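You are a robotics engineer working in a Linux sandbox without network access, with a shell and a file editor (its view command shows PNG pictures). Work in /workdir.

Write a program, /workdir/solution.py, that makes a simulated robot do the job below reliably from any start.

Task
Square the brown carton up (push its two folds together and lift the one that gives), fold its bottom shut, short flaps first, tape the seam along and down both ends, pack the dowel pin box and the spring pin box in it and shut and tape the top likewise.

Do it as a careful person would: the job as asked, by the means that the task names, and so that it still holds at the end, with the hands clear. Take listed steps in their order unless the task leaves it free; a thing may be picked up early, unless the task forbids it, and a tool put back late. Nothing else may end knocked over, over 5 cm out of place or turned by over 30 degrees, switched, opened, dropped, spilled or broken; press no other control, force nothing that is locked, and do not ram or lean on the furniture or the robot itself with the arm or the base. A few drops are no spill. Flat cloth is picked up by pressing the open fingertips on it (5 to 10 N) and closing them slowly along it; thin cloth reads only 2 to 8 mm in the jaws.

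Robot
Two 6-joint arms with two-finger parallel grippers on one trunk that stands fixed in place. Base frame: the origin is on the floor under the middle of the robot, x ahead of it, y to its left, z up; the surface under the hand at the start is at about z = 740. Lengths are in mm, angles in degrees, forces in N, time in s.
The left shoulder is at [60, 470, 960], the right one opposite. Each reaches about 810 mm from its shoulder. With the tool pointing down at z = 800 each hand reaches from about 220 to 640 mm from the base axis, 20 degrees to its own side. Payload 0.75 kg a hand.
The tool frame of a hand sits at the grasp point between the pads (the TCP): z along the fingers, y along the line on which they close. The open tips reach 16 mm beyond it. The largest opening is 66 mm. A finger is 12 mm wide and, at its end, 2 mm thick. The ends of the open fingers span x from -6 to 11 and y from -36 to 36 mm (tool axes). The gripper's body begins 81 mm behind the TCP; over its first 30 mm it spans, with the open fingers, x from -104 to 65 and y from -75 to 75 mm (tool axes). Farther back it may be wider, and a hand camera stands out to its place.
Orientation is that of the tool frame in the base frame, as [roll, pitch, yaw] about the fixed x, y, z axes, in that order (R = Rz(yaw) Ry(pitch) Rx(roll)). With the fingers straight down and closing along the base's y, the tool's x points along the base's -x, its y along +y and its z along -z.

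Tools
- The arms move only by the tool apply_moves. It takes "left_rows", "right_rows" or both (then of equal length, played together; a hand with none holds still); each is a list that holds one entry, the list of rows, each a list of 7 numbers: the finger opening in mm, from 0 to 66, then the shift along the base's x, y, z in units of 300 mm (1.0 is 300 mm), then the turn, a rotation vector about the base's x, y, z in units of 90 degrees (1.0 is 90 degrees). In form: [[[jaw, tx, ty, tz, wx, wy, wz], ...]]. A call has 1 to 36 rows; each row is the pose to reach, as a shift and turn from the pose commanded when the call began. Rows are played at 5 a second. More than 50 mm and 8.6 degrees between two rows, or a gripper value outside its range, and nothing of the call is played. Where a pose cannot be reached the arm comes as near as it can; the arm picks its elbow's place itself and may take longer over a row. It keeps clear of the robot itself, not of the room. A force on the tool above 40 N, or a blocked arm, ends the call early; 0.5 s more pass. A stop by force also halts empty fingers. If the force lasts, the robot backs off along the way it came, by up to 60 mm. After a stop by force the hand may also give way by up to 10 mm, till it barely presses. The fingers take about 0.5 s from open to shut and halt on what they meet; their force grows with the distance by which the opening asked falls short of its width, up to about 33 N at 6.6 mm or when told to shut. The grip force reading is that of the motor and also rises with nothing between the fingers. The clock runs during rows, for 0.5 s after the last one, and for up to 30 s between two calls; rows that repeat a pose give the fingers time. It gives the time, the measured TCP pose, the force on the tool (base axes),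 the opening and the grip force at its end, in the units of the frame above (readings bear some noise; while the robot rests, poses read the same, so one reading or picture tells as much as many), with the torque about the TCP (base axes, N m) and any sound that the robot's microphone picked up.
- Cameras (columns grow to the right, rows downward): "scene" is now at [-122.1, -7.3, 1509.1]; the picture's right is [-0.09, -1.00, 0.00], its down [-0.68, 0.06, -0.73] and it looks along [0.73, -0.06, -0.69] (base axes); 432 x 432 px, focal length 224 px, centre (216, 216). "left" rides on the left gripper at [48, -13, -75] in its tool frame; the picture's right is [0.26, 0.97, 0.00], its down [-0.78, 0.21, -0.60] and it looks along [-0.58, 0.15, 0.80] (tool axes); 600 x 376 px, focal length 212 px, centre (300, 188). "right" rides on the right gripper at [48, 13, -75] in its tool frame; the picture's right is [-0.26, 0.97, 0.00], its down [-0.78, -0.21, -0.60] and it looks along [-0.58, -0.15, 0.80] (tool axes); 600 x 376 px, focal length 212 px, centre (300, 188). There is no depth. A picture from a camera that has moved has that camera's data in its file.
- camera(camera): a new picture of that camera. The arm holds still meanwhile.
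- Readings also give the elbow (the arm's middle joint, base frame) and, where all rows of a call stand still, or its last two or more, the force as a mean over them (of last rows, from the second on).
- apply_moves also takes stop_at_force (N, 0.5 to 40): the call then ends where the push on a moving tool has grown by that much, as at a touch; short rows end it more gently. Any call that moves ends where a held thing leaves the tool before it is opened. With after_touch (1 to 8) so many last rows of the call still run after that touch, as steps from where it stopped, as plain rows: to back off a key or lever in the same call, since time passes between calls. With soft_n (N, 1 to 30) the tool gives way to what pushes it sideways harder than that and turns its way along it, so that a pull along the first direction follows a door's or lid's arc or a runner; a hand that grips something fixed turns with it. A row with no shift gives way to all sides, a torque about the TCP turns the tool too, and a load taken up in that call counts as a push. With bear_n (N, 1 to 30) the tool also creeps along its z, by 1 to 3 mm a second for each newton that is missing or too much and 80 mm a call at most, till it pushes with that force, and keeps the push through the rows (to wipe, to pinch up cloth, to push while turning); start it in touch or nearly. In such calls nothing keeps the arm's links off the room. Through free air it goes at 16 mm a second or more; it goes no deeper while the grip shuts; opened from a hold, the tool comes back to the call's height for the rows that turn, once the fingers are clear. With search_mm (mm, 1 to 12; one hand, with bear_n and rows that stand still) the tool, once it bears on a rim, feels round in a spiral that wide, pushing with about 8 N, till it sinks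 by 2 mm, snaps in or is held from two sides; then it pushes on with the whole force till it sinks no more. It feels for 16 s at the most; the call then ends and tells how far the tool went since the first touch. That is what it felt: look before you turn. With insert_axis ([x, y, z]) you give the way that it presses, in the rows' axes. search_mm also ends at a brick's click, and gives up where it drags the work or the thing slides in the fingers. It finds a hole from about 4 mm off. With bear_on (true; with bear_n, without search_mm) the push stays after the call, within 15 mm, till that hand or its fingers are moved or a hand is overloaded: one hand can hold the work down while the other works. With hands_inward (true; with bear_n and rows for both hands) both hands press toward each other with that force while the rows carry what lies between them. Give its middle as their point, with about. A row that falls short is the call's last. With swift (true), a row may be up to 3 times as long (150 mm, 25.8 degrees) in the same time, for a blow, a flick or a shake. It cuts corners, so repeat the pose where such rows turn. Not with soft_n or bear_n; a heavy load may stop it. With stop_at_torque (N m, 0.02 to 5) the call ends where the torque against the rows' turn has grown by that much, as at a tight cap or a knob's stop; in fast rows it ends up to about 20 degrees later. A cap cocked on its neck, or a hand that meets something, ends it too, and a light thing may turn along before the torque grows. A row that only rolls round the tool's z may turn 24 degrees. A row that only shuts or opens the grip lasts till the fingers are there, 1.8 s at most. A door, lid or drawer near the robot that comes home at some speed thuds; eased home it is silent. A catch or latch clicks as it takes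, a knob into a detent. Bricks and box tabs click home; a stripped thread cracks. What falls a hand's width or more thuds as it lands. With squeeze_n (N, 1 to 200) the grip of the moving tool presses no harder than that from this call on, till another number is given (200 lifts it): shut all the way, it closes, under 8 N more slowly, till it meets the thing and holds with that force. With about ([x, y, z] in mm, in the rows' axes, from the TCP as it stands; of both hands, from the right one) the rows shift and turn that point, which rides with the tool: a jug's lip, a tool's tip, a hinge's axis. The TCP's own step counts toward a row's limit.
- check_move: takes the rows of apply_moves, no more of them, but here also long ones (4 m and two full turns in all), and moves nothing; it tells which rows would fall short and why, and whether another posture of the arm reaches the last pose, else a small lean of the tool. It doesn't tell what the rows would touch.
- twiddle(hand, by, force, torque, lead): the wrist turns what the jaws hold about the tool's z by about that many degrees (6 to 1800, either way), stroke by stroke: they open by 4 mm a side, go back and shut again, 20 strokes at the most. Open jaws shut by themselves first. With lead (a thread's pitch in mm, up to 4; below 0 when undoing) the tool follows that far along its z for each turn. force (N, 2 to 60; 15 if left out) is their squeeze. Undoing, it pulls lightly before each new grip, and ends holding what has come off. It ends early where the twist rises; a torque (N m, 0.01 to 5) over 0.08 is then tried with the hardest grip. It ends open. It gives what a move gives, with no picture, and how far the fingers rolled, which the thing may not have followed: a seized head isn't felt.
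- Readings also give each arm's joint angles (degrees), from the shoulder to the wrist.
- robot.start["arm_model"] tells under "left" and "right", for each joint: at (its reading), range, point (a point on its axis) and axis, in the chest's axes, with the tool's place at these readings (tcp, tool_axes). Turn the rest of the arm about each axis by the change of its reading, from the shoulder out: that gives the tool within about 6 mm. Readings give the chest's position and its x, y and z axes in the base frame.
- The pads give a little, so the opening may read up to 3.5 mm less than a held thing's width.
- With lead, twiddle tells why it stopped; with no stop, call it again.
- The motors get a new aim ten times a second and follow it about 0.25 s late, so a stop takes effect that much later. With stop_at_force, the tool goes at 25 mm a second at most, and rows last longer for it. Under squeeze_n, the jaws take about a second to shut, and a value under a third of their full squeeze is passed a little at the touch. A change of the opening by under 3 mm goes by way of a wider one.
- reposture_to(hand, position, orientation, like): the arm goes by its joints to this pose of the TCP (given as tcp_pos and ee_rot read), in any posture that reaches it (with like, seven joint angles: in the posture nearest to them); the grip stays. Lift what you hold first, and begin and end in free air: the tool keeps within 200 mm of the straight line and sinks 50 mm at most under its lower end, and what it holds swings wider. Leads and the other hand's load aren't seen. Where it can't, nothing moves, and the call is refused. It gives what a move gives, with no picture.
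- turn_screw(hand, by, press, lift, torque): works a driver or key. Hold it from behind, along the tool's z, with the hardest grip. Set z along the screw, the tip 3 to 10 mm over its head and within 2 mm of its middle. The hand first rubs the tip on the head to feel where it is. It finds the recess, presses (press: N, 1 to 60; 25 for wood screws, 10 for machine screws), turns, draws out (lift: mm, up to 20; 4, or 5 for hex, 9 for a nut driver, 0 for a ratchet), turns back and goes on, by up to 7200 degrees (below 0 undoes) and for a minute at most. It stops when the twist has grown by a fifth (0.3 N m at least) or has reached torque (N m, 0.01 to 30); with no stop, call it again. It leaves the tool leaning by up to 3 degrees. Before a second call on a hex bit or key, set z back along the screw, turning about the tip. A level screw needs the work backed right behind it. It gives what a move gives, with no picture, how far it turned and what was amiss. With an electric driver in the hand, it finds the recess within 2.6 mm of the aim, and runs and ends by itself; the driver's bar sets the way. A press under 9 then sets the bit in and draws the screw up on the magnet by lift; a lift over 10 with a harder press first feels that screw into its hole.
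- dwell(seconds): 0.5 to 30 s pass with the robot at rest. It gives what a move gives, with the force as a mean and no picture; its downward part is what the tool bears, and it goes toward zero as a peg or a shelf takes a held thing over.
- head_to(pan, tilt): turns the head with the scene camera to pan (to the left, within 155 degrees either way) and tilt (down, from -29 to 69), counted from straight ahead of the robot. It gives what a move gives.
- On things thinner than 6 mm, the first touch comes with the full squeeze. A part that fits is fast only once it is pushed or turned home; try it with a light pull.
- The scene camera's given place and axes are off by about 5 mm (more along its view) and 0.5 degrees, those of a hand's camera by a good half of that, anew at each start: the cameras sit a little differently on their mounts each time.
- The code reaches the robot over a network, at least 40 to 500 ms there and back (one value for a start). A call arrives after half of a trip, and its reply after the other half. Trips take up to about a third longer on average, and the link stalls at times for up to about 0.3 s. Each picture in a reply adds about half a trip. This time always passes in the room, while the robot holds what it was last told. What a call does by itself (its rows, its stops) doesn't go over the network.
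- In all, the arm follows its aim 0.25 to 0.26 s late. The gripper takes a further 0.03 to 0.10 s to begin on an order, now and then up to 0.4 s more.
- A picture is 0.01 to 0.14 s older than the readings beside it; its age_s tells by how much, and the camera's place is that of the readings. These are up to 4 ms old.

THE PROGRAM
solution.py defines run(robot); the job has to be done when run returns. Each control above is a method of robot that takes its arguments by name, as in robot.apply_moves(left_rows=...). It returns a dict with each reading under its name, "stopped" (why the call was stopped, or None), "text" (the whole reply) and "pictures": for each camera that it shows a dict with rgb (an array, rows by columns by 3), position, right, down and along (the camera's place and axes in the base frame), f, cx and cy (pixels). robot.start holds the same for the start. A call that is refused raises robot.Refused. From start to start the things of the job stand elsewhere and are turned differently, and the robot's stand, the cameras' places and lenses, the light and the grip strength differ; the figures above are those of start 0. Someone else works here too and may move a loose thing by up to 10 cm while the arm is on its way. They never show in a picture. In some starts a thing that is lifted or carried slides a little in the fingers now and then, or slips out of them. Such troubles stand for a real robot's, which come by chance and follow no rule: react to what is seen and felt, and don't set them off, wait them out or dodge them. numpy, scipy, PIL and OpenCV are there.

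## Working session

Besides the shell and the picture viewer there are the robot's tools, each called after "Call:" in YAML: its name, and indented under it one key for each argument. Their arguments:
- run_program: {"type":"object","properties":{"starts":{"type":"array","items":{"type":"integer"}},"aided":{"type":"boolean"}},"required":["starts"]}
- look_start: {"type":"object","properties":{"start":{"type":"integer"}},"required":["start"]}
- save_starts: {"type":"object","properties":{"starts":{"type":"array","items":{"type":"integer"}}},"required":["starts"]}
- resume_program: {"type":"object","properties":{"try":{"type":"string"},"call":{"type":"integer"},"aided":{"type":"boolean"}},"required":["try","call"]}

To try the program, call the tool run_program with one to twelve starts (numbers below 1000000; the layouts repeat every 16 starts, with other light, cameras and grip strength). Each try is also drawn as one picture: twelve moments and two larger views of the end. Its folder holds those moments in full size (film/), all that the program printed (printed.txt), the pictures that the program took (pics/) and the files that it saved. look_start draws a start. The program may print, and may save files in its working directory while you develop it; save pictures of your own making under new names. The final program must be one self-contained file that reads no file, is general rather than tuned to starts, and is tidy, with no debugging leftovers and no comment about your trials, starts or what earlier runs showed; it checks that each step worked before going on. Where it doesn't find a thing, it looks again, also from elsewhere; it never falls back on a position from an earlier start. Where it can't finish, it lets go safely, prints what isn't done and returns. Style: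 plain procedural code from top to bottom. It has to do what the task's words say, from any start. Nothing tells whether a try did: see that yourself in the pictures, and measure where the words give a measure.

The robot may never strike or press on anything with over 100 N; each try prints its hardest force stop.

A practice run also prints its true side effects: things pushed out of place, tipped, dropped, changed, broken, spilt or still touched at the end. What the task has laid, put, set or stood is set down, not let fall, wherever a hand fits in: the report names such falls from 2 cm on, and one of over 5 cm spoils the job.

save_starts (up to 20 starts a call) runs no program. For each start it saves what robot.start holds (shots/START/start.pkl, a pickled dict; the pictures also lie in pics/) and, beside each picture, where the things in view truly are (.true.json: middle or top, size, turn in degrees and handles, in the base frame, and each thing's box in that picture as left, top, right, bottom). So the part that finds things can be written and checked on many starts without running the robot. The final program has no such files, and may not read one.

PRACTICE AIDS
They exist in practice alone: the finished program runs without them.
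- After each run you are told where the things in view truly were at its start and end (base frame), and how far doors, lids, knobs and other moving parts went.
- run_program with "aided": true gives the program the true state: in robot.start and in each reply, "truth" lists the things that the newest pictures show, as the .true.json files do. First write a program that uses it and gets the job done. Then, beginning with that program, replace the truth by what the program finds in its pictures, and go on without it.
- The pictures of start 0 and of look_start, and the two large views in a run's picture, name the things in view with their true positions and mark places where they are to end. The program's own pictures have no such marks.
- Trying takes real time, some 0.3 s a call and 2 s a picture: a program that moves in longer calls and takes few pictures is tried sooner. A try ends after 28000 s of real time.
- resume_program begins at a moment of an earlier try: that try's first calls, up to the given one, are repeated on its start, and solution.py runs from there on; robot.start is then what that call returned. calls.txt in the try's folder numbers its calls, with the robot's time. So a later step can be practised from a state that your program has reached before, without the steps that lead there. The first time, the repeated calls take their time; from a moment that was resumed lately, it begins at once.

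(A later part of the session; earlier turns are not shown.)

```bash
cd /workdir && cat exp/job.py
```

```text
# ---------------------------------------------------------------- hands

PARK = vec(20, 0, 88)
TABLE = 740
HALF_LONG, HALF_WIDE, HALF_HIGH, FLAP = 101.75, 71.75, 50.5, 71
SHORT_HINGE, TOP = 46.5, 52.3
HEIGHTS = {-1: TABLE + HALF_HIGH + FLAP, 0: TABLE + 73.5, 1: TABLE + 55}
FLAT_TOP, BOX_TOP = TABLE + 10, TABLE + 34


def stance(x, y, course, up):
    """The carton's pose on the table: open top down (-1), lying with an open end toward the robot (0) or top up (1)."""
    a = heading(course)
    c = up * Z if up else np.cross(Z, a)
    return vec(x, y, HEIGHTS[up]), np.column_stack([a, np.cross(c, a), c])


def fingertips(point, along, closing):
    R = frame(along, closing)
    return point - 16 * R[:, 2], R


def tip_of(hand):
    p, R = felt(hand)
    return p + 16 * R[:, 2]


def raised(pose, height):
    return pose[0] + height * Z, pose[1]


def reachable(hand, pose, flip=False, need=8, most=60):
    """The pose, leaning about the fingertips toward the shoulder as far as the arm's reach asks."""
    across, tip = np.cross(Z, SHOULDER[hand] - pose[0]), pose[0] + 16 * pose[1][:, 2]
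    options = [turn(across, lean) @ pose[1] for lean in range(0, most + 1, 2)]
    return max(((tip - 16 * R[:, 2], R) for R in options), key=lambda o: min(slack(solve(hand, *o, flip=flip)), need))


def hover(hand, pose, flip=False, height=1010):
    return reachable(hand, raised(pose, max(height - pose[0][2], 0)), flip)


def parked(q):
    return np.r_[PARK, q[3:]]


def park(*hands):
    """Lift the hands and take them out of the way and out of the picture."""
    hands = hands or HANDS
    move(**{h: hover(h, goal_of(h), arms[h]["q"][4] < 0) for h in hands})
    sweep({h: parked(arms[h]["q"]) for h in hands})


def come_over(poses, flip=False, height=1010):
    """From where they are parked, bring the hands over these poses."""
    ends = {h: posture(h, hover(h, pose, flip, height), flip) for h, pose in poses.items()}
    for h, q in ends.items():
        repose(h, parked(q))
    sweep(ends)


def touch_down(*hands):
    """Go on lowering the hands till they meet something; the heights at which their tips then read."""
    free = list(hands)
    for _ in range(8):
        before = {h: tip_of(h)[2] for h in free}
        shift(**{h: -3.5 * Z for h in free})
        free = [h for h in free if before[h] - tip_of(h)[2] > 1.4 or lag(h)[2] > -3]
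        if not free:
            return {h: tip_of(h)[2] for h in hands}
    raise Trouble("the fingers found nothing to touch")


# ---------------------------------------------------------------- matching the arms and the scene camera

SHOWINGS = (20, 20, -45), (70, 40, 45), (45, 10, -45), (62, -30, 45)
ZERO_MEAN, ZERO_SPREAD = vec(0, 0.5, -0.3, 0, 0.5, 0), vec(1.3, 0.7, 0.7, 3.2, 1.8, 4)


def showing_pose(hand, eye, flat, lean_in, back, roll):
    """Open fingertips on the line from the scene camera to the flat carton, the hand's bulky side turned away."""
    sight = flat[0] + vec(15, 75 * SIDE[hand], 0) - eye
    along = turn(Y, back) @ turn(X, -SIDE[hand] * lean_in) @ -Z
    closing = turn(along, SIDE[hand] * roll) @ np.cross(sight, along)
    return reachable(hand, fingertips(eye + sight * (890 - eye[2]) / sight[2], along, closing))


def calibrate(flat):
    """Show each hand to the scene camera in several postures, and work out the joints' zeros and the picture's shift."""
    empty, sightings = look(), []
    jaws(66, 66, wait=0)
    for hand in HANDS:
        poses = [showing_pose(hand, empty["eye"], flat, *how) for how in SHOWINGS]
        come_over({hand: poses[0]})
        for pose in poses:
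            swing(**{hand: pose})
            call("dwell", seconds=0.5)
            tips, match = find_fingertips(look(), empty, felt(hand))
            print('   cal',hand,round(match,2),(tips-project(empty,placed(felt(hand),FINGERTIPS))).ravel()) #d
            if match > 0.7:
                sightings.append((hand, joints(hand), tips))
        park(hand)
    return fit_zeros(empty, sightings)


def fit_zeros(view, sightings):
    """Arms like these are set up so that an upright tool is read about right; each joint by itself may be far off."""
    upright = {h: posture(h, (vec(350, 150 * SIDE[h], 900), frame(-Z, Y))) for h in HANDS}

    def errors(unknowns):
        zeros, picture_shift = dict(zip(HANDS, unknowns[:12].reshape(2, 6))), unknowns[12:]
        parts = [picture_shift / 1.8]
        for h in HANDS:
            parts += [(zeros[h] - ZERO_MEAN) / ZERO_SPREAD, (links(h, upright[h] + zeros[h])[0] - links(h, upright[h])[0] + 4 * Z) / 4.5]
        for h, q, tips in sightings:
            off = (project(view, placed(links(h, q + zeros[h]), FINGERTIPS)) + picture_shift - tips).ravel() / 0.5
            parts.append(off / (1 + off ** 2 / 6) ** 0.25)
        return np.concatenate(parts)

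    fit = least_squares(errors, np.zeros(14))
    for h, zero in zip(HANDS, fit.x[:12].reshape(2, 6)):
        arms[h]["zero"] = arms[h]["zero"] + zero
    state["picture shift"] = state["picture shift"] + fit.x[12:]
    print('   zeros',fit.x[:6],fit.x[6:12],fit.x[12:],round(fit.cost,1)) #d


# ---------------------------------------------------------------- squaring up

def slide_flat(start, end):
    """Press the fingertips of both hands on the flat carton, turn it square and slide it to a place."""
    def tips(pose, height=0):
        return {h: reachable(h, fingertips(pose[0] + pose[1] @ vec(-25, 115 * SIDE[h], height), -Z, Y), need=10) for h in HANDS}

    square = vec(end[0][0], start[0][1] + 0.25 * (end[0][1] - start[0][1]), FLAT_TOP), end[1]
    path = [between(a, b, t) for a, b in ((start, square), (square, end)) for t in (0.25, 0.5, 0.75, 1)]
    jaws(0, 0, wait=0)
    come_over(tips(start))
    move(**tips(start, 25))
    settle(*HANDS)
    move(**tips(start), step=6)
    press(-8 * Z, -8 * Z)
    move(**{h: [tips(pose)[h] for pose in path] for h in HANDS}, step=10, turn_step=3)
    st('slid') #d
    press(0 * Z, 0 * Z, rows=2)
    move(**tips(end, 40), step=10)
    park()


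def square_up(flat, force=20, poke_at=2):
    """Push the two folds together, lift the right one, and fold the tube past square so that it stays square."""
    u, v = flat[1][:, 0], flat[1][:, 1]
    fold = vec(*flat[0][:2], 0) + 170 * v
    level = {h: TABLE for h in HANDS}

    def poke(hand, across, height, lean):
        along = -Z * cos(lean) - SIDE[hand] * v * sin(lean)
        return fingertips(fold + across * v + (level[hand] + height) * Z, along, np.cross(u, along))

    def left(opened, gap=0):
        t = np.clip((opened - 35) / 40, 0, 1)
        return poke("left", gap + 1 + 3 * t, 14 * t, 37 + 15 * t)

    def right(opened, gap=0):
        lean = np.interp(opened, [25, 55], [37, 27])
        return poke("right", -201 - gap - 140 * cos(opened), np.interp(opened, [75, 105], [140, 145]) * sin(opened), lean)

    def thrust(opened):
        diagonal = unit(v * (200 + 140 * cos(opened)) - Z * 140 * sin(opened))
        return np.interp(opened, [15, 40, 100], [force, 10, 7]) * diagonal - 5 * Z * (opened > 105)

    def open_to(*angles):
        for opened in angles:
            force = thrust(opened)
            move(left(opened), right(opened), step=6, turn_step=3, pushes={"left": -(force @ v) * v, "right": force})

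    jaws(0, 0, wait=0)
    wide = {"left": left(0, 16), "right": right(0, 16)}
    come_over(wide)
    move(**{h: [raised(p, 30), raised(p, 5)] for h, p in wide.items()}, step=20)
    level.update(touch_down(*HANDS))
    move(left(0, 16), right(poke_at, 16))
    settle(*HANDS)
    move(left(0), right(poke_at), step=4)
    press(-force * v, force * v)
    st(f'push {I(level.values())}') #d
    span = np.linalg.norm(tip_of("left") - tip_of("right"))
    open_to(9, 16, 25, 35)
    print('   span',round(span),round(np.linalg.norm(tip_of("left") - tip_of("right"))),wall()) #d
    if np.linalg.norm(tip_of("left") - tip_of("right")) > span - 8:
        open_to(20, 3)
        move(left(0, 16), right(3, 16), step=6, pushes={h: 0 * Z for h in HANDS})
        park()
        return
    open_to(47, 60, 75, 90, 105)
    st(f'arc wall {wall()}') #d
    press(right=thrust(106), rows=2)
    move([raised(left(105, 16), 40), raised(left(105, 65), 70)], step=12, pushes={"left": 0 * Z})
    for opened in (115, 123, 129, 133, 137, 141):
        if not move(right=right(opened), step=6, pushes={"right": thrust(opened)}, may_stop=True) or (opened > 125 and lag("right") @ v > 3):
            break
    st(f'arc {opened} wall {wall()} h {tip_of("right")[2]-level["right"]:.0f}',['right']) #d
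    call("dwell", seconds=4)
    for opened in (125, 110, 95):
        move(right=right(opened), step=8, pushes={"right": thrust(opened) * (opened - 95) / 40})
    move(right=raised(right(90, 25), 25), step=10)
    park()


# ---------------------------------------------------------------- turning the carton

def clamp(hand, pose, line, tilt, spot, squeeze):
    """Open fingertips on an end wall, closing along a line and at a spot given in the carton's axes."""
    p, R = pose
    out, closing = SIDE[hand] * R[:, 0], R @ line
    up = np.cross(out, closing)
    up *= np.sign(up[2])
    along = -out * cos(tilt) - up * sin(tilt)
    side = np.sign(np.cross(along, closing)[2])
    return fingertips(p + R @ spot + out * (103.5 - squeeze), along, side * closing)


def carry(start, end, lift, line, tilt, spot, squeeze, flip=False, jaw=66):
    """Take the carton between both hands from one pose to another."""
    parts = steps(start, end, 40, 9)
    path = [start, start, start, raised(start, lift)]
    path += [raised(between(start, end, t), lift * (1 + 0.7 * sin(180 * t))) for t in np.arange(1, parts + 1) / parts]
    path += [raised(end, min(lift, 10)), raised(end, 1)]

    def both(pose, depth):
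        return {h: clamp(h, pose, line, tilt, spot, depth) for h in HANDS}

    print('   room', [round(room(h, [both(p, 0)[h] for p in path], flip)) for h in HANDS]) #d
    jaws(jaw, jaw, wait=0)
    come_over(both(start, -25), flip)
    move(**both(start, -25))
    settle(*HANDS)
    for h in HANDS:
        arms[h]["trim"] = SIDE[h] * 0.6 * squeeze * start[1][:, 0]
    for k, pose in enumerate(path):
        move(**both(pose, squeeze), step=12 if 0 < k < len(path) - 1 else 6, turn_step=4)
        dbg_carry(k,pose,len(path)) #d
        a = pose[1][:, 0]
        lags = {h: lag(h) for h in HANDS}
        preload = np.mean([-SIDE[h] * (lags[h] + arms[h]["trim"]) @ a for h in HANDS])
        gap = (lags["left"] - lags["right"]) @ a / 2
        for h in HANDS:
            arms[h]["trim"] = arms[h]["trim"] + 0.6 * (lags[h] + SIDE[h] * (preload - squeeze - gap) * a)
            arms[h]["trim"][2] = max(arms[h]["trim"][2], -5)
    move(**both(end, 0), step=4)
    for h in HANDS:
        arms[h]["trim"] = np.zeros(3)
    move(**both(end, -25), step=5)
    park()


def slew(start, end, squeeze=4):
    carry(start, end, 6 if start[1][2, 2] < 0 else 1, Y, 62, start[1].T @ (25 * Z), squeeze)


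def lay_down(start, end):
    """A quarter turn of the taped carton that brings its open top toward the robot."""
    top = unit(end[1].T @ Z + start[1].T @ Z)
    carry(start, end, 30, np.cross(X, top), 38, 10 * Z + end[1].T @ (5 * Z), 9, flip=True, jaw=24)


def stand_up(start, end):
    """Pinch the upper flap of the lying carton's near end and raise that end, the far edge sliding on the table."""
    courses = [bearing(pose[1][:, 0]) for pose in (start, end)]
    far = end[0][2] - TABLE
    edges = [vec(*pose[0][:2], TABLE) + d * heading(course - 90) for pose, course, d in zip((start, end), courses, (far, -73.5))]

    def pinch(tipped, tilt, sign, depth=28):
        t = np.clip((tipped - 15) / 65, 0, 1)
        a = heading(courses[0] + t * (courses[1] - courses[0]))
        ahead = np.cross(a, Z)
        edge = edges[0] + t * (edges[1] - edges[0]) + (3 - 5 * t + 8 * sin(180 * t)) * Z
        hinge = edge + turn(a, tipped) @ (145 * Z - (far + HALF_HIGH) * ahead)
        R = turn(a, tilt)
        return fingertips(hinge - (FLAP - depth) * R @ ahead, R @ (ahead * cos(20) + a * sin(20)), sign * R @ Z)

    def route(sign):
        p, R = pinch(0, 25, sign)
        astride = p + vec(0, 0, -22), R
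        return [(astride[0] - 60 * np.cross(start[1][:, 0], Z), R), astride,
                *[pinch(tipped, max(25, 8 + 0.94 * tipped), sign) for tipped in range(10, 91, 10)]]

    flip, way = max(((flip, route(sign)) for sign in (1, -1) for flip in (False, True)), key=lambda o: room("right", o[1], o[0]))
    print('   room',flip,[round(room('right',route(s),f)) for s in(1,-1) for f in(0,1)],I(solve('right',*way[0],flip=flip)),I(solve('right',*way[-1],flip=flip))) #d
    jaws(right=66, wait=0)
    come_over({"right": way[0]}, flip)
    move(right=way[0], step=20)
    settle("right")
    move(right=way[1:3], step=8)
    st('hook',['right']); cs() #d
    jaws(right=0, wait=4)
    st('shut',['right']); cs() #d
    for pose in way[3:]:
        move(right=pose, step=12, turn_step=4)
        if pose is way[5] or pose is way[-2]: st('',['right']); cs() #d
    st('end',['right']); cs() #d
    jaws(right=40)
    shift(right=-50 * way[-1][1][:, 2], step=12)
    park("right")


# ---------------------------------------------------------------- flaps

def short_flap_pose(hand, pose, radius, fold, lean, opening=66):
    """The inner one of the open fingers on a short flap that is folded inward by so many degrees."""
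    a = pose[1][:, 0]
    out = SIDE[hand] * a
    tip = pose[0] + out * (HALF_LONG - radius * sin(fold)) + Z * (SHORT_HINGE + radius * cos(fold)) + 8 * np.cross(a, Z)
    p, R = fingertips(tip, -Z * cos(lean) - out * sin(lean), a)
    return p + SIDE[hand] * R[:, 1] * opening / 2, R


def long_flap_pose(hand, pose, radius, fold, lean, aslant=0.7):
    """Shut fingertips on a long flap that is folded inward by so many degrees."""
    a = pose[1][:, 0]
    out = SIDE[hand] * np.cross(Z, a)
    along = -Z - out * np.tan(np.radians(lean)) - aslant * SIDE[hand] * a
    tip = pose[0] + out * (HALF_WIDE - radius * sin(fold)) + Z * (HALF_HIGH + radius * cos(fold))
    return reachable(hand, fingertips(tip, along, np.cross(along, -out)), need=14, most=30)


def flap_routes(place, pose, way, right_way=None):
    return {h: [place(h, pose, *w) for w in ways] for h, ways in zip(HANDS, (way, right_way or way))}


def begin_at(routes, jaw, height):
    """Bring both hands down to the first poses of their routes."""
    first = {h: route[0] for h, route in routes.items()}
    jaws(jaw, jaw, wait=0)
    come_over(first, height=height)
    move(**first, step=15)
    settle(*HANDS)


def fold_short_flaps(pose, gap=11):
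    """Push each short flap in while the other hand backs the carton; pinch both so that they spring back to about level."""
    def go(hands, *way, **options):
        move(**{h: [short_flap_pose(h, pose, *w) for w in way] for h in hands}, **options)

    inward = (50, -22, 34), (45, -6, 32), (42, 15, 30), (40, 45, 25), (38, 70, 20), (37, 90, 15), (38, 112, 12)
    astride = 46, 128, 8
< truncated lines 347-357 >
...(["right"], (45, 50, 15), (38, 90, 12), (38, 112, 10), astride, step=5)
    st('astride'); cs() #d
    for opening in (50, 36, 24, 16, gap):
        jaws(opening, opening, wait=1, loose=True)
    call("dwell", seconds=3)
    st('pinch'); cs() #d
    jaws(24, 24, wait=2, loose=True)
    jaws(66, 66, wait=2, loose=True)
    go(HANDS, (38, 112, 10), (30, 90, 10), (90, 10, 20), step=12)
    park()


def fold_long_flaps(pose, spread):
    """Fold the near flap in while the right hand backs the carton, then the far one while the left holds it down."""
    def go(hand, *way, force=0, step=5):
        fold = way[-1][1]
        push = force * (SIDE[hand] * np.cross(pose[1][:, 0], Z) * cos(fold) - Z * sin(fold))
        move(**{hand: [long_flap_pose(hand, pose, *w) for w in way]}, step=step, pushes={hand: push})
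        st(str(fold)); cs() #d

    near = [(88, -85, 40), (66, -82, 40), (60, -62, 38), (54, -42, 33), (48, -24, 28)] if spread else [(54, -32, 28)]
    lean = 38 if spread else 22
    beside = pose[0] - 135 * spread * pose[1][:, 0], pose[1]
    begin_at({"left": [long_flap_pose("left", pose, *near[0])], "right": [long_flap_pose("right", beside, 36, -70, lean)]},
             0, pose[0][2] + 160)
    go("right", (36, -70, lean), step=15)
    go("right", (10, -30, lean))
    far = [(26, -62, lean), (56, -42, 25), (50, -24, 25)] if spread else [(22, -50, lean), (48, -20, lean)]
    for hand, way in (("left", near), ("right", far)):
        go(hand, *way, (46, -6, 22), step=6)
        go(hand, (43, 15, 20), (42, 35, 20), force=5)
        go(hand, (41, 52, 20), (40, 70, 20), force=9)
        go(hand, (40, 92, 20), force=16 if hand == "left" else 12)
    call("dwell", seconds=2)
    move(**flap_routes(long_flap_pose, pose, [(44, 55, 20), (110, 10, 15)]), step=12, pushes={h: 0 * Z for h in HANDS})
    park()


def spread_flaps(pose):
    """Bend the top flaps outward, the near one far, so that a hand fits into the carton."""
    routes = flap_routes(short_flap_pose, pose, [(58, 32, 8), (52, 5, 8), (52, -20, 5), (52, -45, 5)])
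    begin_at(routes, 66, 1000)
    move(**routes, step=6)
    call("dwell", seconds=2)
    move(**flap_routes(short_flap_pose, pose, [(52, -20, 5), (55, 5, 8), (110, 5, 12)]), step=10)
    park()
    cs() #d
    outward = [(np.interp(fold, [-30, 5, 25], [50, 56, 62]), fold, 5, np.interp(fold, [-60, 5], [0.35, 0.7]))
               for fold in (25, 5, -10, -20, -32, -45, -58, -70, -85, -100, -112)]
    inward = [*outward[8:0:-2], (90, 5, 5, 0.7)]
    routes, returns = (flap_routes(long_flap_pose, pose, way, [(r, max(fold, -45), 5) for r, fold, *_ in way])
                       for way in (outward, inward))
    begin_at(routes, 0, 1000)
    move(**routes, step=6)
    call("dwell", seconds=3)
    move(**returns, step=8)
    park()


# ---------------------------------------------------------------- tape

GUN_LOAD = 0.5, vec(55, -5, 55)
GUN_HOLD = vec(130, 19, 135), frame(vec(sin(46), 0, -cos(46)), -Y).T


def gun_pose(carton, along, height, pitch, aside=0, hold=GUN_HOLD):
    """The left hand's pose that has the roller at a place of the seam's frame, the handle leading and raised by pitch.

    A low handle also points a little to the left, so that a push on the roller keeps the gun against its stop in the hand."""
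    t = carton[1][:, 0]
    left = np.cross(Z, t)
    gun = np.column_stack([-cos(pitch) * t - sin(pitch) * Z, cos(pitch) * Z - sin(pitch) * t, left])
    R = rz(np.interp(pitch, [10, 50], [6, 0])) @ gun @ hold[1].T
    return carton[0] + along * t + aside * left + (TOP + height) * Z - R @ hold[0], R


def bar_pose(carton, aside, height, along=22, lean=58):
    """The right hand's shut fingers laid across the seam."""
    t = carton[1][:, 0]
    left = np.cross(Z, t)
    d = left * sin(lean) - Z * cos(lean)
    pose = fingertips(carton[0] + along * t + aside * left + (TOP + height) * Z, d, np.cross(t, d))
    return reachable("right", pose, need=14, most=16)


def taping_place(up):
    """Where both hands reach the whole seam best."""
    return stance(315, 8, 43, up) if up < 0 else stance(325, 10, 48, up)


def handle_pose(gun, tilt=0):
    return gun[0] + gun[1] @ vec(50, 0, -7), gun[1] @ frame(vec(sin(tilt), 0, -cos(tilt)), -Y)


def within_roll(gun, route):
    """The gun's pose, turned about the grip as little as the wrist's range asks for a route."""
    for yaw in range(0, 25, 2):
        turned = gun[0] + gun[1] @ (50 * X - 50 * heading(yaw)), gun[1] @ rz(yaw)
        if room("left", route(turned)) > 2:
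            break
    return turned


def take_gun(gun):
    grip = handle_pose(within_roll(gun, lambda g: [raised(handle_pose(g, 20), z) for z in (0, 130)]), 20)
    jaws(60, wait=0)
    come_over({"left": grip})
    move([raised(grip, 80), raised(grip, 45)])
    settle("left")
    pic('left','gun') #d
    move(grip, step=10)
    jaws(0, wait=5)
    st('gun',['left']) #d
    arms["left"]["load"] = GUN_LOAD
    move(raised(grip, 130), step=10, hold=5, squeeze_n=18)
    print('   lifted',reading('left','opening'),reading('left','grip_force'),hang_true()) #d
    move(reachable("left", raised(grip, 330), need=30), step=15, hold=3, squeeze_n=200)
    print('   lifted',reading('left','opening'),reading('left','grip_force'),hang_true()) #d
    repose("left", arms["left"]["q"])


def put_gun(gun):
    def route(g):
        return [reachable("left", raised(handle_pose(g, 25), 280), need=2), raised(handle_pose(g, 25), 90), raised(handle_pose(g, 20), 4)]

    gun = within_roll((gun[0] + vec(-6, 10, 0), gun[1]), route)
    high, near, down = route(gun)
    swing(high)
    move(near, step=15)
    settle("left")
    move(down, step=6)
    arms["left"]["load"] = 0, np.zeros(3)
    jaws(0, wait=1)
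    jaws(50)
    move(raised(handle_pose(gun, 10), 120))
    park("left")


def hold_flaps(carton):
    """Press one long flap down with the left hand, and lay the right hand's fingers across both in its stead."""
    def flap(radius, fold):
        return long_flap_pose("left", carton, radius, fold, 35)

    jaws(0, 0, wait=0)
    come_over({"left": flap(70, 10), "right": bar_pose(carton, -30, 100)}, height=carton[0][2] + 130)
    move(flap(46, 20), step=10)
    settle(*HANDS)
    move([flap(42, 45), flap(41, 65)], step=5, pushes={"left": -6 * Z})
    move(flap(40, 92), step=5, pushes={"left": -15 * Z})
    st('fork',['left']); cs() #d
    move(right=bar_pose(carton, 14, 55), step=15)
    settle("right")
    move(right=bar_pose(carton, 16, 0), step=6, pushes={"right": -5 * Z})
    press(-5 * Z, -16 * Z)
    move([flap(44, 55), flap(90, 10)], step=12, pushes={"left": 0 * Z})
    st('bar',['right']); cs() #d
    park("left")


def tape_seam(carton):
    """Lay one strip up the near end, along the seam and down the far end, and cut it."""
    t = carton[1][:, 0]
    axes = np.array([t, np.cross(Z, t), Z])
    trim, holds, now = np.zeros(3), [GUN_HOLD, GUN_HOLD], [60]

    def hold(pitch):
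        return between(*holds, np.interp(pitch, [10, 78], [0, 1]))

    def roll(*way, step=6, turn_step=2):
        now[0] = way[-1][2]
        move([gun_pose(carton, s + trim[0], z + trim[2], pitch, trim[1] + sum(aside), hold(pitch)) for s, z, pitch, *aside in way],
             step=step, turn_step=turn_step)
        gs(carton,str(way[-1])+'b'+I(behind()),hold(now[0])) #d

    def behind():
        """How far the roller stays behind its goal, along the seam, aside and upward."""
        (p, R), (p_felt, R_felt) = goal_of("left"), felt("left")
        return axes @ (p - p_felt + (R - R_felt) @ hold(now[0])[0])

    def lean_on(axis, wanted, *place, tries=3):
        """Move the goal till the roller bears on the carton with the wanted give."""
        for _ in range(tries):
            roll(place, step=5)
            error = wanted - behind()[axis]
            if abs(error) < 3:
                return
            trim[axis] += np.clip(error, -10, 10)

    roll((0, 110, 60, 200), (40, 80, 30, 100), (90, 45, 10, 25), step=25, turn_step=5)
    pic('scene','wait'); call('dwell',seconds=.5); holds[0]=see_hold() #d
    roll((20, 85, 45, 60), (-115, 60, 78, 25), step=25, turn_step=5)
    pic('scene','wait'); call('dwell',seconds=.5); holds[1]=see_hold() #d
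    roll((-148, 35, 78), (-148, 0, 84), (-140, -56, 94, -4), step=15, turn_step=4)
    roll((-112, -54, 94, -4))
    lean_on(0, 21, -86, -46, 94, -4)
    for height in range(-2, 48, 8):
        roll((-86, height, 94, -4), step=4)
        if behind()[0] < 10:
            break
    else:
        raise Trouble("the roller did not come over the carton's edge")
    roll((-82, 8, 86, -2), (-76, -8, 78))
    lean_on(2, -19, -70, -8, 78)
    trim[0] = 0
    roll((-35, -8, 78), step=5)
    press(right=0 * Z, rows=2)
    move(right=[bar_pose(carton, *w) for w in ((15, 22, 30), (-50, 35, 30), (-50, 30, -75), (-38, 10, -76))], step=20)
    move(right=bar_pose(carton, -38, -4, -76), step=6)
    press(right=-16 * Z)
    st('hold',['right']); cs() #d
    for along, pitch in ((-15, 68), (5, 54), (25, 38), (45, 22), (62, 8)):
        lean_on(2, np.interp(pitch, [10, 50], [-15, -19]), along, -8, pitch, tries=1)
    for along in range(76, 180, 8):
        roll((along, -8, 4), step=4)
        if behind()[2] > -7:
            break
    else:
        raise Trouble("the roller did not come to the carton's end")
    trim[0] = along - 124
    roll((124, -12, 3))
    lean_on(0, -15, 102, -12, 3, tries=2)
    roll((102, -42, 3), step=4)
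    roll((110, -42, 20), (114, -44, 40), (114, -44, 78), step=5, turn_step=3)
    roll((140, -40, 75), (160, 20, 65), (100, 110, 60, 200), step=20, turn_step=5)
    press(right=0 * Z, rows=2)
    move(right=[bar_pose(carton, -38, 15, -76), bar_pose(carton, -70, 70, -76)], step=15)
    park("right")


# ---------------------------------------------------------------- packing

HAND_SHAPE = np.array([[x, y, -72] for x in (-20, 20) for y in range(-78, 79, 26)]
                      + [[x, y, z] for x, z in ((65, -70), (65, -95), (-70, -95), (-120, -95), (-120, -140)) for y in (-28, 28)]
                      + [[x, y, z] for x in (-38, 38) for y in (-38, 38) for z in (-125, -165, -205)], float)
FINGER_SHAPE = np.array([[x, y, z] for x, y, z in product((-8, 8), (-38, 38), (16, -5))], float)
BOX_OUTLINE = np.array([[x, y, -15] for x in (-55, -27, 0, 27, 55) for y in (-22.5, 0, 22.5)], float)


def clearance(pose, shape, blocks):
    """The least distance of a shape's points from blocks, each given by its pose and two corners."""
    points = pose[0] + shape @ pose[1].T
    least = 99
    for (p, R), low, high in blocks:
        local = (points - p) @ R
        beyond = np.maximum(np.array(low) - local, local - high)
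        least = min(least, (np.linalg.norm(np.maximum(beyond, 0), axis=1) + np.minimum(beyond.max(1), 0)).min())
    return least


def gun_blocks(gun):
    return [(gun, (-55, -15, -30), (80, 15, 15)), (gun, (75, -30, -30), (190, 88, 30)), (gun, (190, -45, -30), (252, 30, 30))]


def box_block(box):
    return box, (-55, -22.5, -34), (55, 22.5, 0)


def open_carton_blocks(carton):
    return [(carton, (-104, -74, -60), (104, 74, 60)), (carton, (-100, -94, 85), (100, 135, 122)),
            (carton, (-124, -70, 85), (124, 70, 118)), (carton, (-112, -84, 60), (112, 110, 85))]


def rake_pose(hand, top):
    """Fingertips on a box's top, leaning as far as the reach asks."""
    tangent = np.cross(Z, top - SHOULDER[hand])
    return raised(reachable(hand, fingertips(top + 25 * Z, -Z, tangent), need=6), -25)


def box_grip(hand, top, back, lean=0):
    """Fingers astride a box, the hand's bulky side toward back."""
    return reachable(hand, fingertips(top + 4 * back - 15 * Z, turn(back, lean) @ -Z, np.cross(Z, back)), need=5, most=12)


def plan_fetch(box, blocks):
    """Which hand takes a box, with which side, and from where it can; the worth of that plan comes first."""
    best = (-np.inf,)
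    spots = [box[0]] + [vec(x, y, BOX_TOP) for x in range(455, 560, 15) for y in range(-270, 271, 20)]
    rakes = {h: rake_pose(h, box[0]) for h in HANDS}
    for hand, spot in product(HANDS, spots):
        way = np.linalg.norm(spot - box[0])
        far = [np.linalg.norm((p - SHOULDER[hand])[:2]) for p in (box[0], spot)]
        if far[0] > 715 or far[1] > (565 if way else 580) or way > 180 or -way < best[0]:
            continue
        for back in (box[1][:, 0], -box[1][:, 0]):
            grip = box_grip(hand, spot, back)
            if slack(solve(hand, *grip)) < 4:
                continue
            free = [clearance(grip, HAND_SHAPE, blocks), clearance(grip, FINGER_SHAPE, blocks) + 8]
            if way:
                for t in np.linspace(0.2, 1, 5):
                    free += [clearance((box[0] + t * (spot - box[0]), box[1]), BOX_OUTLINE, blocks) + 8,
                             clearance((rakes[hand][0] + t * (spot - box[0]), rakes[hand][1]), HAND_SHAPE, blocks) + 8]
                free = np.array(free) - 12
            worth = 3 * min(*free, 20) + 12 * min(*free, 8) - 96 - way - 60 * (way > 0)
            if worth > best[0]:
                best = worth, hand, spot, back, min(free)
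    return best


def rake(hand, start, end):
    """Press the fingertips on a box's top and draw it from one place to another."""
    first = rake_pose(hand, start)
    last = first[0] + 1.1 * (end - start), first[1]
    jaws(**{hand: 18}, wait=0)
    come_over({hand: first})
    move(**{hand: [raised(first, 40), raised(first, 5)]}, step=20)
    move(**{hand: raised(first, -2)}, step=6)
    press(**{hand: -9 * Z})
    move(**{hand: raised(last, -2)}, step=10)
    st('raked',[hand]) #d
    press(**{hand: 0 * Z}, rows=2)
    shift(**{hand: 40 * Z + lag(hand) * [-1, -1, 0]}, step=10)
    park(hand)


def pack(hand, box, back, carton, slot):
    grip = box_grip(hand, box[0], back)
    jaws(**{hand: 66}, wait=0)
    come_over({hand: grip}, height=1000)
    move(**{hand: [reachable(hand, raised(grip, 120)), raised(grip, 70), raised(grip, 35)]})
    settle(hand)
    pic(hand,'pre') #d
    move(**{hand: grip}, step=8)
    jaws(**{hand: 0}, wait=4)
    st('shut',[hand]); tr('dowel pin box','spring pin box') #d
    arms[hand]["load"] = 0.2, 16 * Z
    move(**{hand: [raised(grip, 60), hover(hand, grip, height=1000)]}, step=15)
    a = carton[1][:, 0]
    near = np.cross(Z, a)

    def over(offset, height):
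        return raised(box_grip(hand, vec(*carton[0][:2], BOX_TOP + 12) + slot * offset * a, near, -6 * slot), height)

    swing(**{hand: hover(hand, over(30, 0), height=1000)})
    move(**{hand: reachable(hand, over(30, 125), need=5)}, step=15)
    settle(hand)
    st('enter',[hand]); tr('dowel pin box','spring pin box'); cs(); pic(hand,'enter') #d
    for w in ((30, 70), (33, 35), (33, 12), (26, 5), (26, -2)):
        move(**{hand: over(*w)}, step=8)
        st(str(w),[hand]) #d
    arms[hand]["load"] = 0, np.zeros(3)
    jaws(**{hand: 51}, wait=3)
    move(**{hand: reachable(hand, over(26, 125), need=5)}, step=12)
    park(hand)
    tr('dowel pin box','spring pin box'); cs() #d
```

```bash
cd /workdir && sed -n 340,362p exp/job.py && cat exp/see.py
```

```text
def fold_short_flaps(pose, gap=11):
    """Push each short flap in while the other hand backs the carton; pinch both so that they spring back to about level."""
    def go(hands, *way, **options):
        move(**{h: [short_flap_pose(h, pose, *w) for w in way] for h in hands}, **options)

    inward = (50, -22, 34), (45, -6, 32), (42, 15, 30), (40, 45, 25), (38, 70, 20), (37, 90, 15), (38, 112, 12)
    astride = 46, 128, 8
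    begin_at(flap_routes(short_flap_pose, pose, [(40, -70, 42)], [(62, -45, 34)]), 66, pose[0][2] + 160)
    go(["left"], (10, -30, 42), step=6)
    go(["right"], *inward, step=5)
    st('short'); cs() #d
    go(["right"], (40, 70, 15), (50, 20, 25), (40, -50, 38), (28, -115, 42), step=12)
    go(["right"], (13, -155, 42), step=6)
    go(["left"], (26, -65, 42), (56, -45, 34), step=10)
    go(["left"], *inward, astride, step=5)
    st('short'); cs() #d
    go(["right"], (28, -115, 42), (45, -40, 35), (60, 20, 20), step=12)
    go(["right"], (45, 50, 15), (38, 90, 12), (38, 112, 10), astride, step=5)
    st('astride'); cs() #d
    for opening in (50, 36, 24, 16, gap):
        jaws(opening, opening, wait=1, loose=True)
    call("dwell", seconds=3)
    st('pinch'); cs() #d

# ---------------------------------------------------------------- pictures

PLATE = np.array([[[173, -700, 835], [0, 1400, 0], [-500, 0, 0]]], float)
TABLE_SPOTS = np.array([[x, y, TABLE] for x in range(290, 660, 20) for y in range(-420, 300, 20)], float)


def view_of(picture, camera="scene"):
    """A picture with its camera's geometry, and with its colours measured against those of the grey table."""
    eye, axes = vec(*picture["position"]), np.array([picture[k] for k in ("right", "down", "along")], float).T
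    centre = vec(picture["cx"], picture["cy"]) - 0.5
    if camera == "scene":
        centre += state["picture shift"]
    else:
        (p, R), (p_read, R_read) = felt(camera), pose_of(camera)
        eye, axes = p + R @ R_read.T @ (eye - p_read), R @ R_read.T @ axes
    lens = np.array([[picture["f"], 0, centre[0]], [0, picture["f"], centre[1]], [0, 0, 1]])
    view = {"eye": eye, "matrix": lens @ np.linalg.inv(axes), "f": picture["f"], "rgb": picture["rgb"].astype(np.float32)}
    smooth = cv2.GaussianBlur(view["rgb"], (0, 0), 0.5) + 6
    spots = project(view, TABLE_SPOTS[in_picture(view, TABLE_SPOTS)])
    colours = np.log(np.r_[np.column_stack([sample(smooth[..., k], spots) for k in range(3)]), [smooth.mean((0, 1))]] + 1e-3)
    tints = np.hypot(*np.diff(colours).T)
    greys = colours[tints <= max(0.25, tints.min())]
    view["tint"] = smooth / np.exp(np.median(greys - greys[:, 1:2], 0) + np.median(greys[:, 1])).astype(np.float32)
    view["red"], view["yellow"] = -np.diff(np.log(view["tint"])).transpose(2, 0, 1)
    view["light"] = np.log(view["rgb"].mean(2) + 10)
    return view


def look(camera="scene"):
    return view_of(call("camera", camera=camera)["pictures"][camera], camera)


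def project(view, points):
    seen = (points - view["eye"]) @ view["matrix"].T
    return seen[..., :2] / np.maximum(seen[..., 2:], 1)


def in_picture(view, points):
    pixels = project(view, points)
    ahead = (points - view["eye"]) @ view["matrix"][2] > 1
    return ahead & (pixels > 0).all(-1) & (pixels < view["rgb"].shape[1::-1]).all(-1)


def rays_of(view, pixels):
    return np.concatenate([pixels, np.ones_like(pixels[..., :1])], -1) @ np.linalg.inv(view["matrix"]).T


def at_height(view, pixels, height):
    rays = rays_of(view, pixels)
    return view["eye"] + rays * (view["eye"][2] - height) / np.maximum(-rays[..., 2:], 1e-3)


def all_pixels(view):
    return np.indices(view["rgb"].shape[:2])[::-1].transpose(1, 2, 0).astype(float)


def sample(image, pixels):
    return map_coordinates(image, [pixels[..., 1], pixels[..., 0]], order=1)


def mesh(pixels, margin, spacing):
    """A slanting grid of places in a picture that covers these ones."""
    slant = rz(14)[:2, :2]
    low, high = (pixels @ slant).min(0) - margin, (pixels @ slant).max(0) + margin
    return np.stack(np.meshgrid(*[np.arange(a, b, spacing) for a, b in zip(low, high)]), -1) @ slant.T


def cover(view, pixels, points, softness=1):
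    """How much of each place in the picture lies within the convex outline of these points."""
    hull = cv2.convexHull(project(view, points).astype(np.float32))[:, 0]
    edges = np.roll(hull, -1, 0) - hull
    normals = edges[:, ::-1] * [1, -1] / (np.hypot(*edges.T)[:, None] + 1e-6)
    return np.clip(0.5 - (pixels @ normals.T - (hull * normals).sum(1)).max(-1) / softness, 0, 1)


def placed(pose, points):
    return pose[0] + points @ pose[1].T


def evidence(strength, least, most, blur=0.15):
    """From -1 to 1, whether a colour is there; at its borders the level is half its strength."""
    level = np.clip(cv2.dilate(strength, np.ones((5, 5))) / 2, least, most)
    return np.clip((strength - level) / blur, -1, 1)


def blobs(view, mask, height, low, high):
    """The middles of a mask's patches that lie between two corners of the table, the largest first."""
    places = at_height(view, all_pixels(view), height)
    mask = mask & (places[..., :2] > low).all(-1) & (places[..., :2] < high).all(-1)
    count, labels = cv2.connectedComponents(mask.astype(np.uint8))
    sizes = np.bincount(labels[mask], minlength=count)
    return [places[labels == k].mean(0) for k in np.argsort(-sizes)[:4] if sizes[k] > 8]


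def climb(worth, start, spread, rounds=14, crowd=32):
    """The parameters of the highest worth near a start, found by a shrinking crowd of guesses."""
    random = np.random.default_rng(0)
    mean, spread = np.array(start, float), np.array(spread, float)
    shape, weights = np.eye(len(mean)), np.log(crowd // 4 + 1) - np.log(np.arange(1, crowd // 4 + 1))
    weights /= weights.sum()
    for _ in range(rounds):
        moves = random.standard_normal((crowd // 2, len(mean))) @ np.linalg.cholesky(shape).T
        moves = np.r_[moves, -moves]
        best = moves[np.argsort([-worth(mean + spread * m) for m in moves])[:len(weights)]]
        mean = mean + spread * (weights @ best)
        shape = 0.55 * shape + 0.45 * (best.T * weights) @ best
    return mean


def scan(worth, guess, index, values):
    return max((np.r_[guess[:index], value, guess[index + 1:]] for value in values), key=worth)


# ---------------------------------------------------------------- finding the carton

def carton_facets(guess, lying, sealed):
    """Walls and flaps, each as a corner and two edges.

    A guess holds x, y, course, the angle between the walls, and how far the flaps of the end that is up (or toward
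    the robot) are folded in: the left, near, right and far one, as they stand at a course of 90 degrees."""
    a, wall = heading(guess[2]), max(guess[3], 2)
    c = np.cross(Z, a) if lying else Z
    centre = vec(*guess[:2], TABLE + 3.5 + 70 * sin(wall) if lying else HEIGHTS[1 if sealed else -1])
    slant = heading(wall)
    facets = []
    for fold, (middle, along, half, high) in zip(guess[4:], ((100 * X, slant, 70, SHORT_HINGE), (70 * slant, -X, 100, HALF_HIGH),
                                                             (-100 * X, -slant, 70, SHORT_HINGE), (-70 * slant, X, 100, HALF_HIGH))):
        out = vec(along[1], -along[0], 0)
        corner, edge = middle + 3 * out - (half + 3) * along, (2 * half + 6) * along
        facets += [(corner - high * Z, edge, 2 * high * Z),
                   (corner + high * Z + 2 * along, edge - 4 * along, FLAP * (cos(fold) * Z - sin(fold) * out)),
                   (corner - high * Z, edge, -FLAP * (out if sealed else Z))]
    return np.array(facets) @ np.array([a, np.cross(c, a), c]) + [centre, 0 * X, 0 * X]


def facet_seen(view, rays, facets):
    """For each ray (a column), the number from 1 of the nearest facet that it meets, or 0."""
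    spans = (facets - [view["eye"], 0 * X, 0 * X]).transpose(0, 2, 1) + 1e-6 * np.eye(3)
    near, s, t = (np.linalg.inv(spans).transpose(1, 0, 2).reshape(-1, 3).astype(np.float32) @ rays).reshape(3, len(facets), -1)
    near *= (np.minimum(s, t) >= 0) & (np.maximum(s, t) <= near)
    return np.concatenate([np.full_like(near[:1], 1e-9), near]).argmax(0)


def tan_of(view):
    """The evidence of brown card, which pales in glare; the stronger colours of tape roll and box count for neither side."""
    warm = view["red"] + view["yellow"]
    glare = np.clip((view["rgb"][..., 1] - 195) / 55, 0, 1)
    tan = evidence(np.maximum(warm, np.minimum(warm * (1 + 2.5 * glare), 0.5)), 0.17, 0.36)
    return tan * np.clip((1.45 - warm) / 0.3, 0, 1) * (view["red"] < 0.7)


def carton_measure(view, shape, guess, margin, spacing, shading, edging):
    """A measure of how well a shape's outline, its edges and the shading of its faces match the picture near a guess."""
    facets = shape(guess)
    pixels = mesh(project(view, np.r_[facets[:, 0], facets.sum(1), facets[:, :2].sum(1), facets[:, ::2].sum(1)]), margin, spacing)
    rays = rays_of(view, pixels).reshape(-1, 3).T.astype(np.float32)
    tan, light = sample(tan_of(view), pixels), sample(view["light"], pixels)
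    slope = cv2.GaussianBlur(cv2.dilate(np.hypot(*np.gradient(view["light"])), np.ones((3, 3), np.uint8)), (0, 0), 1)
    contrasts = [np.abs(np.diff(light, axis=k)) / np.delete(sample(slope, pixels) + 0.06, 0, k) - 0.15 * spacing for k in (0, 1)]
    weight = np.maximum(tan, 0).ravel()
    shade = weight * (light.ravel() - np.average(light.ravel(), weights=weight + 1e-6))

    def measure(trial):
        seen = facet_seen(view, rays, np.r_[shape(trial), PLATE]) % 13
        grid = seen.reshape(tan.shape)
        faces = (np.bincount(seen, shade) ** 2 / (np.bincount(seen, weight) + 5))[1:].sum()
        edges = edging and sum(c[np.diff(grid, axis=k) != 0].sum() for k, c in enumerate(contrasts))
        return (tan[grid > 0].sum() + shading * faces) * spacing ** 2 + edging * edges

    return measure


def misfit(view, facets):
    """The share of a shape's outline in which the picture disagrees: no card inside it, or card next to it."""
    inside = facet_seen(view, rays_of(view, all_pixels(view)).reshape(-1, 3).T.astype(np.float32), np.r_[facets, PLATE]) % 13 > 0
    inside = inside.reshape(view["light"].shape).astype(np.uint8)
    core, near, wide = cv2.erode(inside, np.ones((3, 3))), cv2.dilate(inside, np.ones((5, 5))), cv2.dilate(inside, np.ones((19, 19)))
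    tan = tan_of(view)
    return ((tan[core > 0] < -0.5).sum() + (tan[wide > near] > 0.3).sum()) / (inside.sum() + 1)


def fit_carton(view, lying, sealed, folds, walls):
    """The guess that fits the picture best, with flaps and walls likely near these angles, and its misfit."""
    def shape(trial):
        return carton_facets(trial, lying, sealed)

    def worth_near(guess, *how):
        measure = carton_measure(view, shape, guess, *how)
        return lambda trial: (measure(trial) - 25 * np.log1p(((trial[4:] - folds) / 14) ** 2).sum()
                              - (len(walls) == 1) * ((trial[3] - walls[0]) / 4) ** 2)

    card = cv2.morphologyEx((tan_of(view) > 0.2).astype(np.uint8), cv2.MORPH_OPEN, np.ones((5, 5)))
    middles = blobs(view, card > 0, TABLE + 50, (120, -450), (720, 480))
    if not middles:
        return None, 1
    free = np.r_[1, 1, 1, max(walls) > 2, [not lying] * 4]
    starts = [np.r_[middles[0][:2], course, wall, folds] for course in ((70, 110) if lying else (0, 45, 90, 135)) for wall in walls]
    rough = worth_near(starts[0], 24, 3, 3, 0)
    guess = max((climb(rough, start, free * (20, 20, 12, 4 * len(walls), 1, 1, 1, 1), 7, 20) for start in starts), key=rough)
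    guess = climb(worth_near(guess, 10, 1.8, 3, 0), guess, free * (8, 8, 4, 4, 12, 12, 12, 12), 12)
    fine = worth_near(guess, 7, 1, 1, 2)
    rivals = [guess]
    for step in () if lying else range(-24, 25, 6):
        rival = guess + step * np.r_[unit(guess[:2] - view["eye"][:2]), np.zeros(6)]
        for index in (7, 5, 4, 6):
            rival = scan(fine, rival, index, np.arange(-75, 125, 7) if step == 0 else rival[index] + np.arange(-42, 43, 7))
        rivals.append(rival)
    rivals = sorted(rivals, key=fine)[-2:]
    guess = max((climb(fine, rival, free * (3, 2, 1.2, 1.5, 5, 5, 5, 5), 12) for rival in rivals), key=fine)
    guess[2:4] = wrap(guess[2] - 65, 180) + 65, max(guess[3], 2)
    return guess, misfit(view, shape(guess))


# ---------------------------------------------------------------- finding the fingers

OPEN_FINGERS = [np.array([[x * (4.5 + 0.22 * d), side * (33 + y * (2 + 0.44 * d)), 16 - d]
                          for x, y, d in product((-1, 1), (0, 1), (0, 62))]) for side in (1, -1)]
FINGERTIPS = np.array([[0, 34, 16], [0, -34, 16]], float)


def find_fingertips(view, empty, pose):
    """Where in the picture the open fingertips hide the flat carton, and how well they match (1 at best)."""
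    across = frame(pose[0] - view["eye"], Y)[:, :2]
    scale = view["f"] / np.linalg.norm(pose[0] - view["eye"])
    grid = mesh(project(view, pose[0][None]), 110 * scale, 0.8).reshape(-1, 2)
    (red, tint), (red_before, tint_before) = ([sample(c, grid) for c in (v["rgb"][..., 0], v["rgb"][..., 0] - v["rgb"][..., 2])]
                                              for v in (view, empty))
    kept = np.minimum(red / (red_before + 1), tint / np.maximum(tint_before, 10) + 0.3)
    card = sample(tan_of(empty), grid) > 0.3

    def moved(guess):
        return pose[0] + across @ guess[:2], matrix(np.radians(guess[2:])) @ pose[1]

    def outline(guess):
        return np.maximum(*[cover(view, pixels, placed(moved(guess), shape)) for shape in OPEN_FINGERS])

    guess = np.zeros(5)
    for radius, spread in ((55, 14), (40, 5), (34, 2)):
        tips = project(view, placed(moved(guess), FINGERTIPS))
        near = card & (np.linalg.norm(grid[:, None] - tips, axis=2).min(1) < radius * scale)
        if near.sum() < 50:
            return tips, 0
        pixels, hidden = grid[near], np.clip((0.55 * np.percentile(kept[near], 75) + 0.07 - kept[near]) / 0.3, -1, 1)
        guess = climb(lambda g: outline(g) @ hidden - ((g[2:] / 4) ** 2).sum(), guess, (spread, spread, 2, 2, 2), 10)
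    return project(view, placed(moved(guess), FINGERTIPS)), 2 * outline(guess) @ (hidden > 0) / (outline(guess) + (hidden > 0)).sum()


# ---------------------------------------------------------------- finding the tape gun and the boxes

def cuboid(low, high):
    return np.array(list(product(*zip(low, high))), float)


def drum(x, y, radius, low, high):
    return np.array([[x + radius * cos(a), y + radius * sin(a), z] for a in range(0, 360, 20) for z in (low, high)])


HANDLE, HUB, ROLL = cuboid((-58, -10, -13), (73, 10, 13)), drum(131, 30, 38, 24, 26), drum(131, 30, 54, -24, 24)
ROLLER = vec(236, -26, 0)
TAPE_RUN, ROLLER_END = np.array([[*end, z] for end in ((179, 54), (226, -31)) for z in (-24, 24)], float), drum(236, -26, 11, 24, 25)
BOX, LABEL = cuboid((-55, -22.5, -34), (55, 22.5, 0)), cuboid((-47, -16, 0), (47, 16, 0))


def colour_of(view, name):
    """The evidence of a paint; none either way where the picture is burnt out."""
    r, g, b = view["tint"].transpose(2, 0, 1) / np.clip(view["tint"].max(2), 0.4, 1)
    strength, *levels = {"red": (view["red"] - 0.7 * view["yellow"], 0.2, 0.5), "orange": (view["red"] + view["yellow"] - 0.5, 0.2, 0.5),
                         "blue": (b - r, 0.14, 0.35, 0.1), "yellow": (g - b - 1.3 * np.maximum(r - g, 0), 0.1, 0.18, 0.07)}[name]
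    return evidence(strength, *levels) * (view["rgb"].min(2) < 235)


def solids_measure(view, layers, pose, reach):
    """How much evidence (in square mm) painted solids cover at a pose near this one, and the most that they could."""
    scale = view["f"] / np.linalg.norm(pose[0] - view["eye"])
    spacing = max(0.9, scale * reach / 7)
    corners = project(view, placed(pose, np.concatenate([np.concatenate(solids) for _, solids in layers])))
    pixels = mesh(np.clip(corners, 0, view["rgb"].shape[1::-1]), reach * scale, spacing).reshape(-1, 2)
    values = np.array([sample(image, pixels) for image, _ in layers]) * (spacing / scale) ** 2

    def measure(trial):
        covered = np.array([np.max([cover(view, pixels, placed(trial, s), spacing) for s in solids], 0) for _, solids in layers])
        total = (values * covered).sum(0)
        return total.sum(), np.abs(total).sum()

    return measure


def fit_on_table(view, layers, starts, least):
    """The best of these poses once it is fitted to the picture; None if less than least square mm or too small a share agree."""
    def moved(pose, change):
        return pose[0] + change[:3], rz(change[3]) @ pose[1]

    def improved(pose, reach, spread, rounds):
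        measure = solids_measure(view, layers, pose, reach)
        pose = moved(pose, climb(lambda c: measure(moved(pose, c))[0] - c ** 2 @ (0.2, 0.2, 5, 0.2), np.zeros(4), spread, rounds, 20))
        return (*measure(pose), pose)

    if not starts:
        return None
    rough = max((improved(pose, 45, (14, 14, 0, 12), 6) for pose in starts), key=lambda fit: 2 * fit[0] - fit[1])
    agreed, most, pose = improved(rough[2], 18, (4, 4, 3 * (view["eye"][2] < TABLE + 400), 3), 11)
    FIT[:] = agreed, most #d
    return pose if agreed > max(least, 0.58 * most) else None


def find_gun(view, near=None):
    """The pose of the gun's handle on the table, searched near a pose or everywhere."""
    red = colour_of(view, "red")
    layers = [(red, [HANDLE, HUB]), (0.3 * np.maximum(colour_of(view, "orange"), 0), [ROLL])]
    found = near and fit_on_table(view, layers, [near], 2500)
    patches = [] if found else blobs(view, red > 0.3, TABLE + 45, (200, -450), (750, 620))
    starts = [(vec(*handle[:2], TABLE + 29), rz(bearing(hub - handle) - 13)) for handle, hub in product(patches, patches)
              if 60 < np.linalg.norm(hub - handle) < 190]
    return found or fit_on_table(view, layers, starts, 2500)


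def find_box(view, colour, near=None, shown=1):
    """The pose of a box's top, searched near a pose or everywhere in the part of the picture that is shown."""
    paint = colour_of(view, colour) * shown
    layers = [(paint, [BOX]), (-1.5 * paint, [LABEL])]
    found = near and fit_on_table(view, layers, [near], 900)
    patches = [] if found else blobs(view, cv2.dilate(paint, np.ones((3, 3))) > 0.3, BOX_TOP - 10, (200, -450), (780, 520))
    return found or fit_on_table(view, layers, [(vec(*p[:2], BOX_TOP), rz(yaw)) for p in patches for yaw in range(0, 180, 45)], 1200)


def find_packed_box(view, carton, near):
    """The pose of a pale label that shows through the carton's opening."""
    opening = cover(view, all_pixels(view), placed(carton, cuboid((-98, -66, HALF_HIGH), (98, 66, HALF_HIGH))))
    pale = cv2.GaussianBlur(np.log(view["tint"][..., 2]), (0, 0), 0.7)
    floor = sample(pale, project(view, placed(carton, np.array([[x, -62, -50] for x in range(-80, 81, 10)]))))
    return fit_on_table(view, [(evidence(pale - np.percentile(floor, 30), 0.25, 0.45) * opening, [LABEL])], [near], 700)


def find_held_gun(view, hold):
    """Where the roller is and how the gun is turned, in the left tool's axes; None if it is not near the expected hold."""
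    p, R = felt("left")

    def held(change):
        G = matrix(np.radians(change[:3])) @ hold[1]
        return change[3:] + G @ (hold[1].T @ hold[0]), G

    def pose(change):
        roller, G = held(change)
        return p + R @ (roller - G @ ROLLER), R @ G

    red, darker = colour_of(view, "red"), cv2.blur(view["light"], (13, 13)) - view["light"]
    orange = np.maximum(colour_of(view, "orange"), -np.clip(1 + 6 * darker, 0, 1))
    layers = [(red, [HUB]), (np.maximum(red, 0), [HANDLE]), (orange, [ROLL, TAPE_RUN]), (np.clip(5 * darker - 1, -1, 3), [ROLLER_END])]
    change = np.zeros(6)
    for reach, spread, rounds in ((70, (5, 8, 5, 2, 2, 2), 8), (20, (2, 2, 2, 2, 2, 2), 14)):
        measure = solids_measure(view, layers, pose(change), reach)
        change = climb(lambda c: measure(pose(c))[0] - 40 * ((c / (5, 10, 5, 3, 3, 3)) ** 2).sum(), change, spread, rounds, 24)
    agreed, most = measure(pose(change))
    FIT[:] = agreed, most #d
    return held(change) if agreed > 0.55 * most else None


def taped(view, middles, across):
    """For places along a strip, whether they differ from the card on both sides as tape does: deeper in colour, or shining."""
    def across_strip(image):
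        shifts = np.array([-50, -42, -8, 0, 8, 42, 50])[:, None, None] * across
        values = sample(image, project(view, middles + shifts))
        return values[2:5].mean(0) - np.minimum(values[:2].mean(0), values[5:].mean(0))

    return across_strip(view["red"] + view["yellow"]), across_strip(view["light"])


def outline_of(view, points):
    return cover(view, all_pixels(view), points)
```

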